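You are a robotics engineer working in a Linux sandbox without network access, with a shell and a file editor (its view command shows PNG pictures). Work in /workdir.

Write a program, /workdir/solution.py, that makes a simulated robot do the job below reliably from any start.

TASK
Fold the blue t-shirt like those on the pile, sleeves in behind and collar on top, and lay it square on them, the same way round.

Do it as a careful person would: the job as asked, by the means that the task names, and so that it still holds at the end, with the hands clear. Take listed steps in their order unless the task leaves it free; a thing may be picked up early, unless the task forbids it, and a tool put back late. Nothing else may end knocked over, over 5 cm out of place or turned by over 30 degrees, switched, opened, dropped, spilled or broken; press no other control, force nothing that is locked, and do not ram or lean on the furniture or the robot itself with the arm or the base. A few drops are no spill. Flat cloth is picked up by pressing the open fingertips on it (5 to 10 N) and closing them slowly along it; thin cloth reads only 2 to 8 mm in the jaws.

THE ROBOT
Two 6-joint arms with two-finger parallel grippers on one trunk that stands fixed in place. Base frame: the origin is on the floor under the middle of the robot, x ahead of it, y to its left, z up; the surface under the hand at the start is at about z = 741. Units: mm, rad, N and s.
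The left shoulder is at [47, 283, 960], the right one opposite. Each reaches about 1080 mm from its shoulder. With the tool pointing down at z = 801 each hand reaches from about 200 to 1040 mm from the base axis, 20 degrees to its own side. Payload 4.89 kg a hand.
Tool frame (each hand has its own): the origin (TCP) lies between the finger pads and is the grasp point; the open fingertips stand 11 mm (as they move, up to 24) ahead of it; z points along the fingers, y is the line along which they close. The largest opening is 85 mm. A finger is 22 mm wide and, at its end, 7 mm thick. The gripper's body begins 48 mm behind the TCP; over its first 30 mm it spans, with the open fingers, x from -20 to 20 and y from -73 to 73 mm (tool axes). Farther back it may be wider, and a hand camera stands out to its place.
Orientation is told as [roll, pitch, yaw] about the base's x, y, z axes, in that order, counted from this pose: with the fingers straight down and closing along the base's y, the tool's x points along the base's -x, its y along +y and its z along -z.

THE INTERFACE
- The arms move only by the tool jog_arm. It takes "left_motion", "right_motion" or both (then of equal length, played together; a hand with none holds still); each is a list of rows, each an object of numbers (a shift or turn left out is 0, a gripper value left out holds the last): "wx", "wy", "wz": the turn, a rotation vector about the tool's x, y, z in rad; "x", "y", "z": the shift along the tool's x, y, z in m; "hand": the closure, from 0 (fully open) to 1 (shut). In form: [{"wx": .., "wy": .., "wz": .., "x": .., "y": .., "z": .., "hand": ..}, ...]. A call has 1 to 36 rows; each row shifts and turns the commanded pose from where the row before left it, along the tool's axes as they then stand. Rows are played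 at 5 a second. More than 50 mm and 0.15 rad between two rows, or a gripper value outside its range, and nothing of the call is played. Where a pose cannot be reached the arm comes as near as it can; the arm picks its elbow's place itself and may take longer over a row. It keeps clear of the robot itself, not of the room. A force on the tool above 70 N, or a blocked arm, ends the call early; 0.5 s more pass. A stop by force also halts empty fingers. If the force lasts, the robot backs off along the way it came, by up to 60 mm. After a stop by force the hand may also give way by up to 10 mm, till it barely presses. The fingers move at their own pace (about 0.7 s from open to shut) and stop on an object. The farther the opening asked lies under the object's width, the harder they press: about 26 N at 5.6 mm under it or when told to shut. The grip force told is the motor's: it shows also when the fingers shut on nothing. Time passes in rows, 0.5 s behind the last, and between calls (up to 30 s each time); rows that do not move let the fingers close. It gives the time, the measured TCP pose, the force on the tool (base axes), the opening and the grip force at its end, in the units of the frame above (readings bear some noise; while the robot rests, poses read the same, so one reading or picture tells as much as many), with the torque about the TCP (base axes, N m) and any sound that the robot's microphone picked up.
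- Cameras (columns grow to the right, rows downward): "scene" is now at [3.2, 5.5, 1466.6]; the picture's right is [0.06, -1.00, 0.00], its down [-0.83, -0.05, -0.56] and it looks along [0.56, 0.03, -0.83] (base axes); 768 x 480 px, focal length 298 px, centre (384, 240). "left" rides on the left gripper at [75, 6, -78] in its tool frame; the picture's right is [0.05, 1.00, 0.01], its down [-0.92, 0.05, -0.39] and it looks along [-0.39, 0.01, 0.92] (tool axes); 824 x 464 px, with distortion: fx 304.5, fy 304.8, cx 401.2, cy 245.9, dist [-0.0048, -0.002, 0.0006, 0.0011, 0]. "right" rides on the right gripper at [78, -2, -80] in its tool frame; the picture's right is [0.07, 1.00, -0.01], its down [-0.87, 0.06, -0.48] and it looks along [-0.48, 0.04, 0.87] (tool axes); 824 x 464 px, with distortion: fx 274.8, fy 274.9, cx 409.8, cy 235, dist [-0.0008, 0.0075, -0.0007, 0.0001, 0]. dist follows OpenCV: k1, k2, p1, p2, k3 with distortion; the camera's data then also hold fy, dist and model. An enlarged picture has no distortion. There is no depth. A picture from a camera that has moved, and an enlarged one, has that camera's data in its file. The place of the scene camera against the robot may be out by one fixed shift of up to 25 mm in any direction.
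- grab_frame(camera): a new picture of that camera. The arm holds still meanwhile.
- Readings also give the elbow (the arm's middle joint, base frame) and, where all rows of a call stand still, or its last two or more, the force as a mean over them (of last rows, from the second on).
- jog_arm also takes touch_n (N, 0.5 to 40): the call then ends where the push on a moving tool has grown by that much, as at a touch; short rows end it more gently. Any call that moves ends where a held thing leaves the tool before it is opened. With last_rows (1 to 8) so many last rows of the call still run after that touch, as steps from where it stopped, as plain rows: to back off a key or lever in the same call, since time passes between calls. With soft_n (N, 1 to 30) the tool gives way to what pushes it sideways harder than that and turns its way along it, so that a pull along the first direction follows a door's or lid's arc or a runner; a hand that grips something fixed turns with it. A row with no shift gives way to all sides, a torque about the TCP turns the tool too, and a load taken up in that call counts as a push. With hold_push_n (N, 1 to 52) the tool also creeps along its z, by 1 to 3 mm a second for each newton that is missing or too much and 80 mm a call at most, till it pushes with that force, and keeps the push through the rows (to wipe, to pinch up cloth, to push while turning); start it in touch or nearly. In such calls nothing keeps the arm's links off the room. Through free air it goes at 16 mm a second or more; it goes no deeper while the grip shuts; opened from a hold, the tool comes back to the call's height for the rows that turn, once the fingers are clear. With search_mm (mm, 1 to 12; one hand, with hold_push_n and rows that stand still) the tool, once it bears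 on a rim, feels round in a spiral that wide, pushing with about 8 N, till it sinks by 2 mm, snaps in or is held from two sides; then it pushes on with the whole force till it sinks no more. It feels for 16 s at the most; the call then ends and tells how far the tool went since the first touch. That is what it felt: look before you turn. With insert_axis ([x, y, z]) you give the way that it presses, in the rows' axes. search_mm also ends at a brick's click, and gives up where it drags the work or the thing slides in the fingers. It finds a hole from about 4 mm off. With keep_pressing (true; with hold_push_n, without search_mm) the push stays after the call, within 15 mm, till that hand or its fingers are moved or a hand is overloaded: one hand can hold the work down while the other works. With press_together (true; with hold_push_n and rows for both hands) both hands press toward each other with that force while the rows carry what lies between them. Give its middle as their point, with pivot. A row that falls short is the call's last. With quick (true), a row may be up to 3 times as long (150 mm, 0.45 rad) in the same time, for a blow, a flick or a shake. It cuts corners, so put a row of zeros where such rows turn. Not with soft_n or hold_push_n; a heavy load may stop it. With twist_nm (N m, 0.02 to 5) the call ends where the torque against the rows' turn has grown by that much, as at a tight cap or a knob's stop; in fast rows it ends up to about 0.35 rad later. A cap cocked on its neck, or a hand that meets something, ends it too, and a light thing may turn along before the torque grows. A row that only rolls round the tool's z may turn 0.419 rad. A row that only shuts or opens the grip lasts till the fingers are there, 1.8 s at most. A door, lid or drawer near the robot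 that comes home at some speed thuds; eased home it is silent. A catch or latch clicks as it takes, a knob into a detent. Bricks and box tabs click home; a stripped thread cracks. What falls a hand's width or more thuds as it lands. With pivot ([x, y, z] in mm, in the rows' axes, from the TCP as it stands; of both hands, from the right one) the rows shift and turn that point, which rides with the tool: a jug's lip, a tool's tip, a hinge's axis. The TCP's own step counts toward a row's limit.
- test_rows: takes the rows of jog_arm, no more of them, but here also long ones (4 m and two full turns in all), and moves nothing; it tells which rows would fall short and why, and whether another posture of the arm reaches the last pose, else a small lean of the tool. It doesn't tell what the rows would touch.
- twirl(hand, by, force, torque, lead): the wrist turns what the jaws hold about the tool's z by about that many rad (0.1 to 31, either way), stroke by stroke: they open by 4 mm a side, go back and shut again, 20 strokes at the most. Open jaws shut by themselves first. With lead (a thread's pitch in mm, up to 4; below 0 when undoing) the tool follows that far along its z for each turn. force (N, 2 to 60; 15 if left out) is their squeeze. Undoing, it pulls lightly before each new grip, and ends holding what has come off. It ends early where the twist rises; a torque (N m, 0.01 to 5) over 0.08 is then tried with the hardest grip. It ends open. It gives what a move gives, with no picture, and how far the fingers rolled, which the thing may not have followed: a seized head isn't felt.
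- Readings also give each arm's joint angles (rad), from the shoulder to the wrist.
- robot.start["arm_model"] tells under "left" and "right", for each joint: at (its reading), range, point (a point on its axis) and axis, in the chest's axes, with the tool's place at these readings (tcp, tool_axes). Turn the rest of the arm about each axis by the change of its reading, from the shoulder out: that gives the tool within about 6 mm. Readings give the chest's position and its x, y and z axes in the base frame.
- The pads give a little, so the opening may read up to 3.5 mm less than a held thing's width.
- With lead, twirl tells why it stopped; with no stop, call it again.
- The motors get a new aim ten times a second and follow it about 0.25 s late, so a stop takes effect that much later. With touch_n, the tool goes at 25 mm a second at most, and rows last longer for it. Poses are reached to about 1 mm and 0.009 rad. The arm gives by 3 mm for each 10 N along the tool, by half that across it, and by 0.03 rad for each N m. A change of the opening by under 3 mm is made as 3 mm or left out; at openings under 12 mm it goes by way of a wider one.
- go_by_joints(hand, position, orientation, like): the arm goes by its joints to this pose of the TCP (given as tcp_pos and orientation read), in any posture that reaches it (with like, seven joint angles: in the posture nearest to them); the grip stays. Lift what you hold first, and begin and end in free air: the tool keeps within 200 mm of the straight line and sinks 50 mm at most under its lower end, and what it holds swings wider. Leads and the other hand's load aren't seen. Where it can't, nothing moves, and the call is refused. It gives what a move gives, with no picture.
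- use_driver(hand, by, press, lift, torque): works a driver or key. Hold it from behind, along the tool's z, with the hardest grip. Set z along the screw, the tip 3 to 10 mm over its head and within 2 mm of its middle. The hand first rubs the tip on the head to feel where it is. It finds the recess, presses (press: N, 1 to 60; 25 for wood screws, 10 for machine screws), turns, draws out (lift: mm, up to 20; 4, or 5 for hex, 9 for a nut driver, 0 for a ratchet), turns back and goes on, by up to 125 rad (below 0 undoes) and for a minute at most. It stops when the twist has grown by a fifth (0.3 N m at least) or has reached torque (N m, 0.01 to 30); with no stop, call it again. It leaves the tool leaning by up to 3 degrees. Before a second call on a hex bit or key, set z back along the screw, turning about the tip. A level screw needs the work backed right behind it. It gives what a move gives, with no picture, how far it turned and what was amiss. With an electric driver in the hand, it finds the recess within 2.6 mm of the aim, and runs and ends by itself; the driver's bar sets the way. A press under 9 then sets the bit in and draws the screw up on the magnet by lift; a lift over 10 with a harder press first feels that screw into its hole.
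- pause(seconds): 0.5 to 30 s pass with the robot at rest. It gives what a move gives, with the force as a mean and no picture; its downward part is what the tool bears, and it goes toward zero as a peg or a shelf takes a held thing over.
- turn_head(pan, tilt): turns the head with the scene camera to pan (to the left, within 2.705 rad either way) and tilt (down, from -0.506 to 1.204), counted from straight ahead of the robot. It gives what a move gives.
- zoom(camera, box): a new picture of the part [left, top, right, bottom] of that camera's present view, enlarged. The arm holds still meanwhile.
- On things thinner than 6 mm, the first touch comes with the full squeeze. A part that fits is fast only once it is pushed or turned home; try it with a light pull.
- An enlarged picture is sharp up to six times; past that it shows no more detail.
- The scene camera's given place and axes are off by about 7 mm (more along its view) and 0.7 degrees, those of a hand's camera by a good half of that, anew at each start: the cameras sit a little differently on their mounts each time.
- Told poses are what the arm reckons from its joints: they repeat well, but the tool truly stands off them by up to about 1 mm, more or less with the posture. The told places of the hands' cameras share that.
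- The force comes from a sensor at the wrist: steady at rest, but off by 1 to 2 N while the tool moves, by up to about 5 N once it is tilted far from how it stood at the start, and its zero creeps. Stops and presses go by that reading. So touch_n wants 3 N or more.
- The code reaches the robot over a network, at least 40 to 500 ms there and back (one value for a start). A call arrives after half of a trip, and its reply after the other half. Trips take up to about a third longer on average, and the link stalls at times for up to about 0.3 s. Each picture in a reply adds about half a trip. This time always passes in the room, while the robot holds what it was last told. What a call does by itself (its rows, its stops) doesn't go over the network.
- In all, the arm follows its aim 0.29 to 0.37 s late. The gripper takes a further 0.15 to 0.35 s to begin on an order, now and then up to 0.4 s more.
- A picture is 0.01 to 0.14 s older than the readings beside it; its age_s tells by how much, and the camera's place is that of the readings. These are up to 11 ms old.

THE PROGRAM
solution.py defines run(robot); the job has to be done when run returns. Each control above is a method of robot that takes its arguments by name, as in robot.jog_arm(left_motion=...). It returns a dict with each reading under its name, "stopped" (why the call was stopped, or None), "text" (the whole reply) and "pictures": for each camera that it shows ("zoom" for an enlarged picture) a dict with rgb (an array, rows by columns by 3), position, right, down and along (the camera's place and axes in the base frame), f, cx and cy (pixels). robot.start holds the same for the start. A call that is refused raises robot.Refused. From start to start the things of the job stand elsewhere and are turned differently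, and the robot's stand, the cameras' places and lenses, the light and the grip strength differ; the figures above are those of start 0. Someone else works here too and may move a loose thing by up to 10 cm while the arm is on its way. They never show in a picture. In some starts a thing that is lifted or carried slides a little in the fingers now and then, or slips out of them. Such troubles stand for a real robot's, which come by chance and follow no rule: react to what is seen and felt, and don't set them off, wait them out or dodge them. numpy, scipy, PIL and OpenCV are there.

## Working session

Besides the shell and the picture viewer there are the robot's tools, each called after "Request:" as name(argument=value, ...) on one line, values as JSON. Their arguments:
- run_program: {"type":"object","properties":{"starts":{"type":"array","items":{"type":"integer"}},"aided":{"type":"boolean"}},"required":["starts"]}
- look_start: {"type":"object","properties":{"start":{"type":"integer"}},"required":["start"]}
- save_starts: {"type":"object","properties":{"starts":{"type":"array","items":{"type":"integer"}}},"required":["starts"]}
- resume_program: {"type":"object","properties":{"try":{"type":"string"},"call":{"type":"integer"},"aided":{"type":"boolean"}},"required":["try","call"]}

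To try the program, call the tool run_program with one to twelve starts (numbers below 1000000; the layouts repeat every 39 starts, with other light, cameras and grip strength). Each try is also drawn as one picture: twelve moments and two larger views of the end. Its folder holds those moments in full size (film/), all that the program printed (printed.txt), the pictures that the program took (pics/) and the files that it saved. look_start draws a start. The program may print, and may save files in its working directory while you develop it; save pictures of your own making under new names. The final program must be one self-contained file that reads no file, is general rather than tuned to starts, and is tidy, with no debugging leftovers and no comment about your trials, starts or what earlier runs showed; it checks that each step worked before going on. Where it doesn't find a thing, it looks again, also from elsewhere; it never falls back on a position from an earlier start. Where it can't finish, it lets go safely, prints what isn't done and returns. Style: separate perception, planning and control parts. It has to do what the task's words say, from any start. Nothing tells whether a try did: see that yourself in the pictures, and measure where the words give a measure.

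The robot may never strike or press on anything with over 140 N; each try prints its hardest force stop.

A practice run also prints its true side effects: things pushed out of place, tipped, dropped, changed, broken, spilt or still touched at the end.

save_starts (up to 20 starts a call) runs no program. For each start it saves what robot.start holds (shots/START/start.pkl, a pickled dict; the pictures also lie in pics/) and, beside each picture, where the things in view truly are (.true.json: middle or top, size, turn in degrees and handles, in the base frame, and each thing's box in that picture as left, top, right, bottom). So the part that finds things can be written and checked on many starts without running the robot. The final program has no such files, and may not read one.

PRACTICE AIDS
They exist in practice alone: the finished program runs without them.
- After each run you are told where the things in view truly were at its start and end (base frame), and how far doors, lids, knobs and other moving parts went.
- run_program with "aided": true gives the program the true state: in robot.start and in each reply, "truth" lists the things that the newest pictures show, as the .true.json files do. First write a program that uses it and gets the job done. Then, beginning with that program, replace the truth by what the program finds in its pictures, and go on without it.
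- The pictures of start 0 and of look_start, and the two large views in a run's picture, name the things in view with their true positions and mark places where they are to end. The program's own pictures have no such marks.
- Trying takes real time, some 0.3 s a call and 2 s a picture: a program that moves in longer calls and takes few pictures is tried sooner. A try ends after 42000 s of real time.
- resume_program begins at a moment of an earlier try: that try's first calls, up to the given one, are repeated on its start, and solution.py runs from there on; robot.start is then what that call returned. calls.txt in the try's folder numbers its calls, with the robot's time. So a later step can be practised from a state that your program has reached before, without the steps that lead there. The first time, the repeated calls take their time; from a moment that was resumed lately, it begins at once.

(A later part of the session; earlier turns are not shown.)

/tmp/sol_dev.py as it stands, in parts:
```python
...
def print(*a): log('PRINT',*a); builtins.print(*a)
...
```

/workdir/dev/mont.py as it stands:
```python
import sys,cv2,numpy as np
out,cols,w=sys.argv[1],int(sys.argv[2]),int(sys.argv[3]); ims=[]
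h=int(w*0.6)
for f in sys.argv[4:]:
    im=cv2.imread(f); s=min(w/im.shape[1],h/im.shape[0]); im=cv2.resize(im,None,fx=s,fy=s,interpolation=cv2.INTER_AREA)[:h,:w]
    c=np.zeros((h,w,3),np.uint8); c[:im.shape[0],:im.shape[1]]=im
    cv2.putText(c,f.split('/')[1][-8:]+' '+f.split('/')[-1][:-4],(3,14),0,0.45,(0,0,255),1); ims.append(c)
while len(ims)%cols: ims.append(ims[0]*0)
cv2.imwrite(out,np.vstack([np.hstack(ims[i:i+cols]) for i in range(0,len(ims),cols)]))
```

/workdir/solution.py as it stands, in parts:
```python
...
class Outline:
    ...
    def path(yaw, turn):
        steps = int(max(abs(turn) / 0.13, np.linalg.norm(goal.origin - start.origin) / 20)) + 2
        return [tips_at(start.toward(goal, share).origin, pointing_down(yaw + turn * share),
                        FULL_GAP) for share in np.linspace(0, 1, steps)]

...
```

View /tmp/m.png

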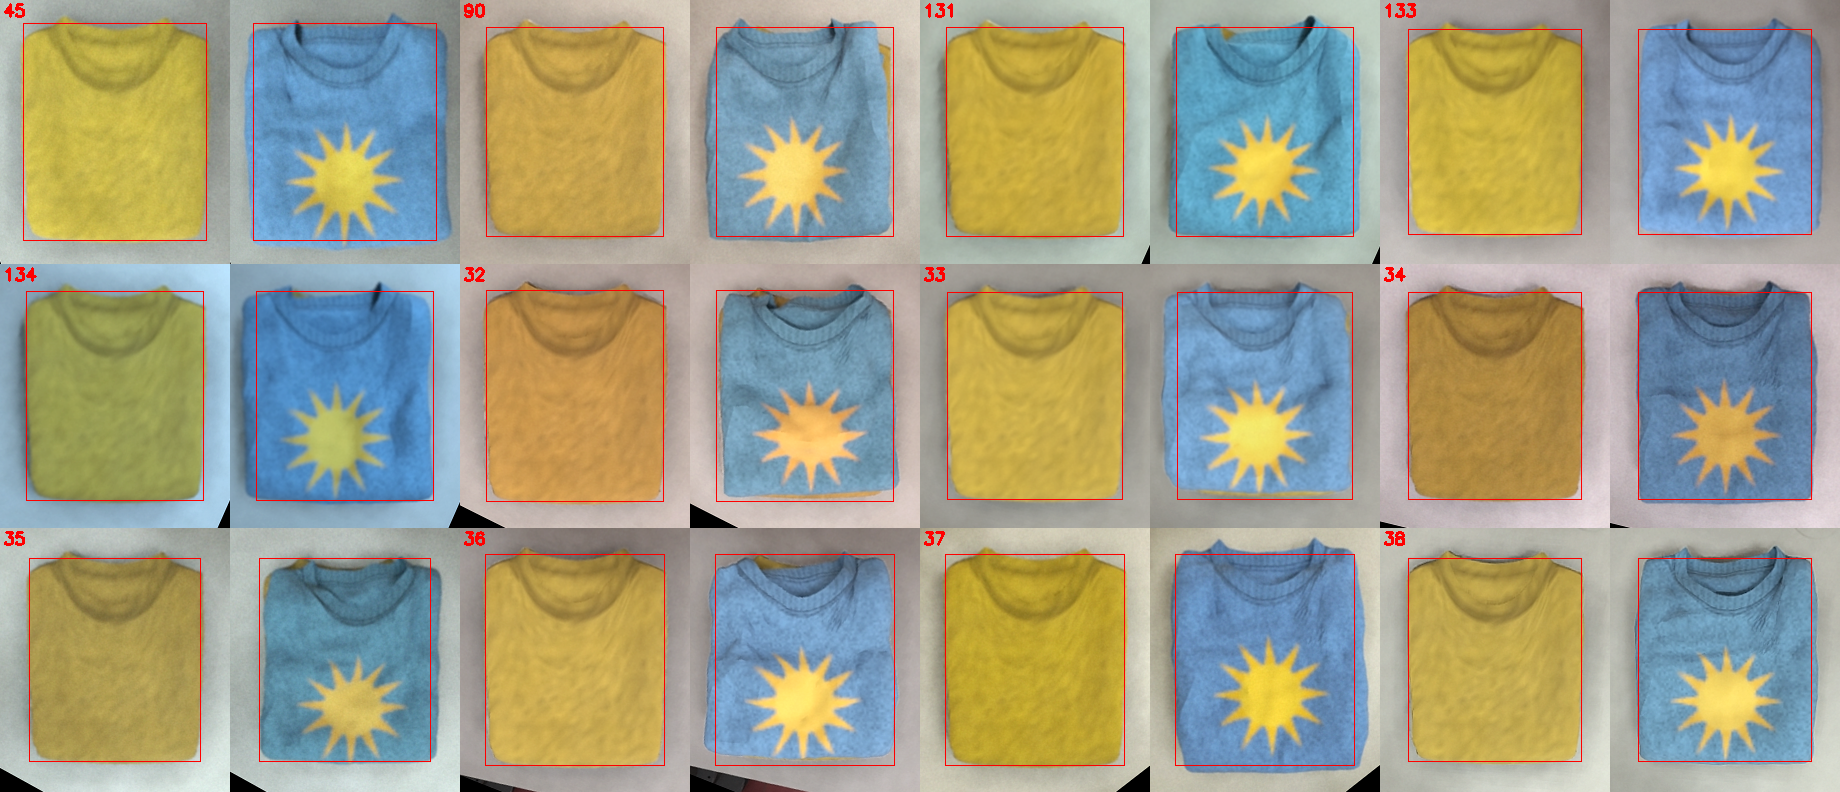

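```bash
cd /workdir; md5sum solution.py runs/028_start20/solution.py runs/029_start38/solution.py; python3 - <<'E'
import glob,os
for d in sorted(glob.glob('/workdir/runs/02[89]_*')):
    L=[l.split() for l in open(d+'/calls.txt') if l[0].isdigit()]
    s=''.join({'jog_arm':'j','grab_frame':'G','turn_head':'h'}[l[3]] for l in L)
    print(os.path.basename(d)[9:].ljust(4),s,[' '.join(l) for l in L if len(l)>4])
E
python3 dev/mont.py /tmp/x.png 6 320 runs/029_start90/film/0[3-8]*.png runs/028_start30/film/0[4-9]*.png
```

```text
82792770cdc1783fad4f088a458c08bc  solution.py
82792770cdc1783fad4f088a458c08bc  runs/028_start20/solution.py
82792770cdc1783fad4f088a458c08bc  runs/029_start38/solution.py
20   jhGjhGjGGjjjjjjjjGGjGjGjGGjGGGjjjjjjGGjGGGjjjjjjGGjGGGjjjjjjGjGGGjjjjjGjGjGGGGGGjjjjjjjjGj []
21   jhGjhGjGGjjjjjjGjGGjGjGjGGjGGGjjjjjjGGjGGGjjjjjjGGjGGGjjjjjjGjGGGjjjjjGjGjGGGGGGjjjjjjjjGj []
22   jhGjhGjGGjjjjjjjGjGGjGjGjGGjGGGjjjjjjGGjGGGjjjjjjGGjGGGjjjjjjGjGGGjjjjjGjGjGGGGGGjjjjjjjjGj []
23   jhGjhGjGGjjjjjjjGGjGjGjGGjGGGjjjjjjGGjGGGjjjjjjGGjGGGjjjjjjGjGGGjjjjjGjGjGGGGGGjjjjjjjjjGj []
24   jhGjhGjGGjjjjjjjjjGGjGjGjGGjGGGjjjjjjGGjGGGjjjjjjGGjGGGjjjjjjGjGGGjjjjjGjGjGGGGGGjjjjjjjjGj []
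25   jhGjhGjGGjGGjjjjjjjGjGGjGjGjGGjGGjGGjjjjjjjGGjGGGjjjjjjGGjGGGjjjjjjGjGGGjjjjjGjGjGGGGGGjjjjjjjjGj []
26   jhGjhGjGGjjjjjjGjGGjGjGjGGjGGGjjjjjjGGjGGGjjjjjjGGjGGGjjjjjjGjGGGjjjjjGjGjGGGGGGjjjjjjjjGj []
27   jhGjhGjGGjjjjjjjjGGjGjGjGGjGGGjjjjjjGGjGGGjjjjjjGGjGGGjjjjjjGjGGGjjjjjGjGjGGGGGGjjjjjjjjGj []
28   jhGjhGjGGjjjjjjjGGjGjGjGGjGGGjjjjjjGGjGGGjjjjjjGGjGGGjjjjjjGjGGGjjjjjGjGjGGGGGGjjjjjjjjGj []
29   jhGjhGjGGjjjjjjjGGjGjGjGGjGGGjjjjjjGGjGGGjjjjjjGGjGGGjjjjjjGjGGGjjjjjGjGjGGGGGGjjjjjjjjGj []
30   jhGjhGjGGjjjjjjGGjGjGjGGjGGGjjjjjjGGjGGGjjjjjjGGjGGGjjjjjjGjGGGjjjjjGjGjGGGjjjjjGjGjGGGGGGjjjjjjjjGj []
31   jhGjhGjGGjjjjjjjjGjGGjGjGjGGjGGGjjjjjjGGjGGGjjjjjjGGjGGGjjjjjjGjGGGjjjjjGjGjGGGGGGjjjjjjjjGj []
131  jhGjhGjGGjjjjjjjGGjGjGjGGjGGGjjjjjjGGjGGGjjjjjjGGjGGGjjjjjjGjGGGjjjjjGjGjGGGGGGjjjjjjjjGj []
133  jhGjhGjGGjjjjjjjjGjGGjGjGjGGjGGGjjjjjjGGjGGGjjjjjjGGjGGGjjjjjjGjGGGjjjjjGjGjGGGGGGjjjjjjjjGj []
134  jhGjhGjGGjjjjjjGGjGjGjGGjGGGjjjjjjGGjGGGjjjjjjGGjGGGjjjjjjGjGGGjjjjjGjGjGGGGGGjjjjjjjjGj []
32   jhGjhGjGGjjjjjjGGjGjGjGGjGGGjjjjjjGGjGGGjjjjjjGGjGGGjjjjjjGjGGGjjjjjGjGjGGGGGGjjjjjjjjGj []
33   jhGjhGjGGjjjjjjjGjGGjGjGjGGjGGGjjjjjjGGjGGGjjjjjjGGjGGGjjjjjjGjGGGjjjjjGjGjGGGGGGjjjjjjjjGj []
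34   jhGjhGjGGjjjjjjGGjGjGjGGjGGGjjjjjjGGjGGGjjjjjjGGjGGGjjjjjjGjGGGjjjjjGjGjGGGGGGjjjjjjjjGj []
35   jhGjhGjGGjjjjjjjGGjGjGjGGjGGGjjjjjjGGjGGGjjjjjjGGjGGGjjjjjjGjGGGjjjjjGjGjGGGGGGjjjjjjjjGj []
36   jhGjhGjGGjjjjjjjGGjGjGjGGjGGGjjjjjjGGjGGGjjjjjjGGjGGGjjjjjjGjGGGjjjjjGjGjGGGGGGjjjjjjjjGj []
37   jhGjhGjGGjjjjjjjGGjGjGjGGjGGGjjjjjjGGjGGGjjjjjjGGjGGGjjjjjjGjGGGjjjjjGjGjGGGGGGjjjjjjjjGj []
38   jhGjhGjGGjjjjjjjGjGGjGjGjGGjGGGjjjjjjGGjGGGjjjjjjGGjGGGjjjjjjGjGGGjjjjjGjGjGGGGGGjjjjjjjjGj []
45   jhGjhGjGGjjjjjjjGGjGjGjGGjGGGjjjjjjGGjGGGjjjjjjGGjGGjGGjjjjjjjGjGGGjjjjjGjGjGGGGGGjjjjjjjjGj []
90   jhGjhGjGGjjjjjjjjGGjGjGjGGjGGGjjjjjjGGjGGGjjjjjGGjGGjGGGjjjjjjGGjGGGjjjjjjGjGGGjjjjjGjGjGGGGGGjjjjjjjjGj []
```

View /tmp/x.png

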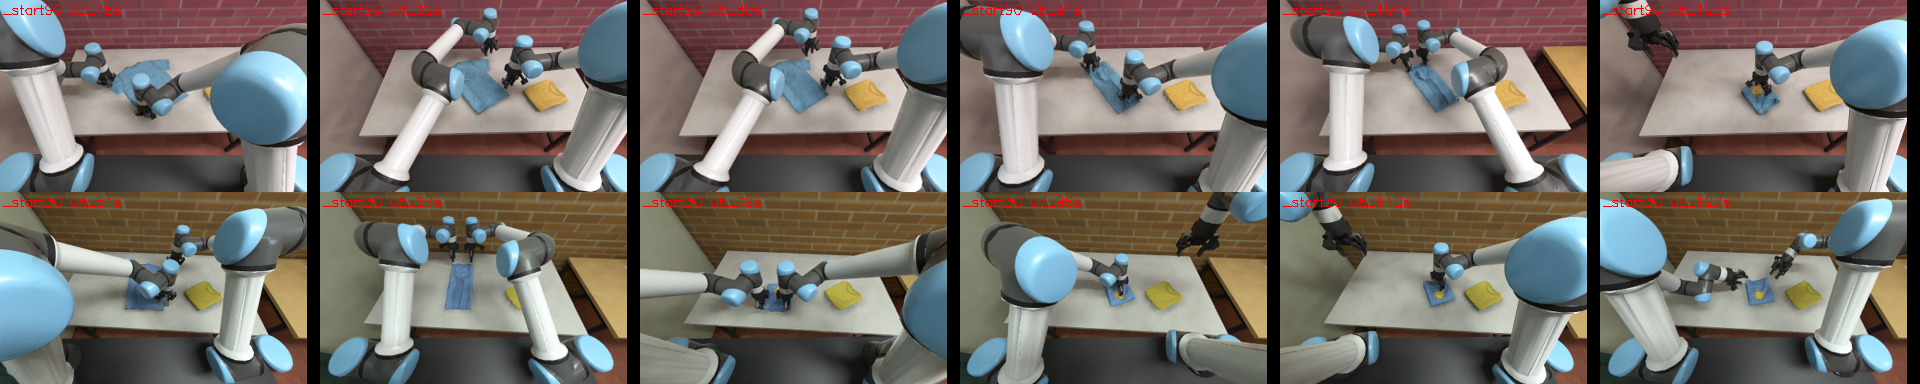

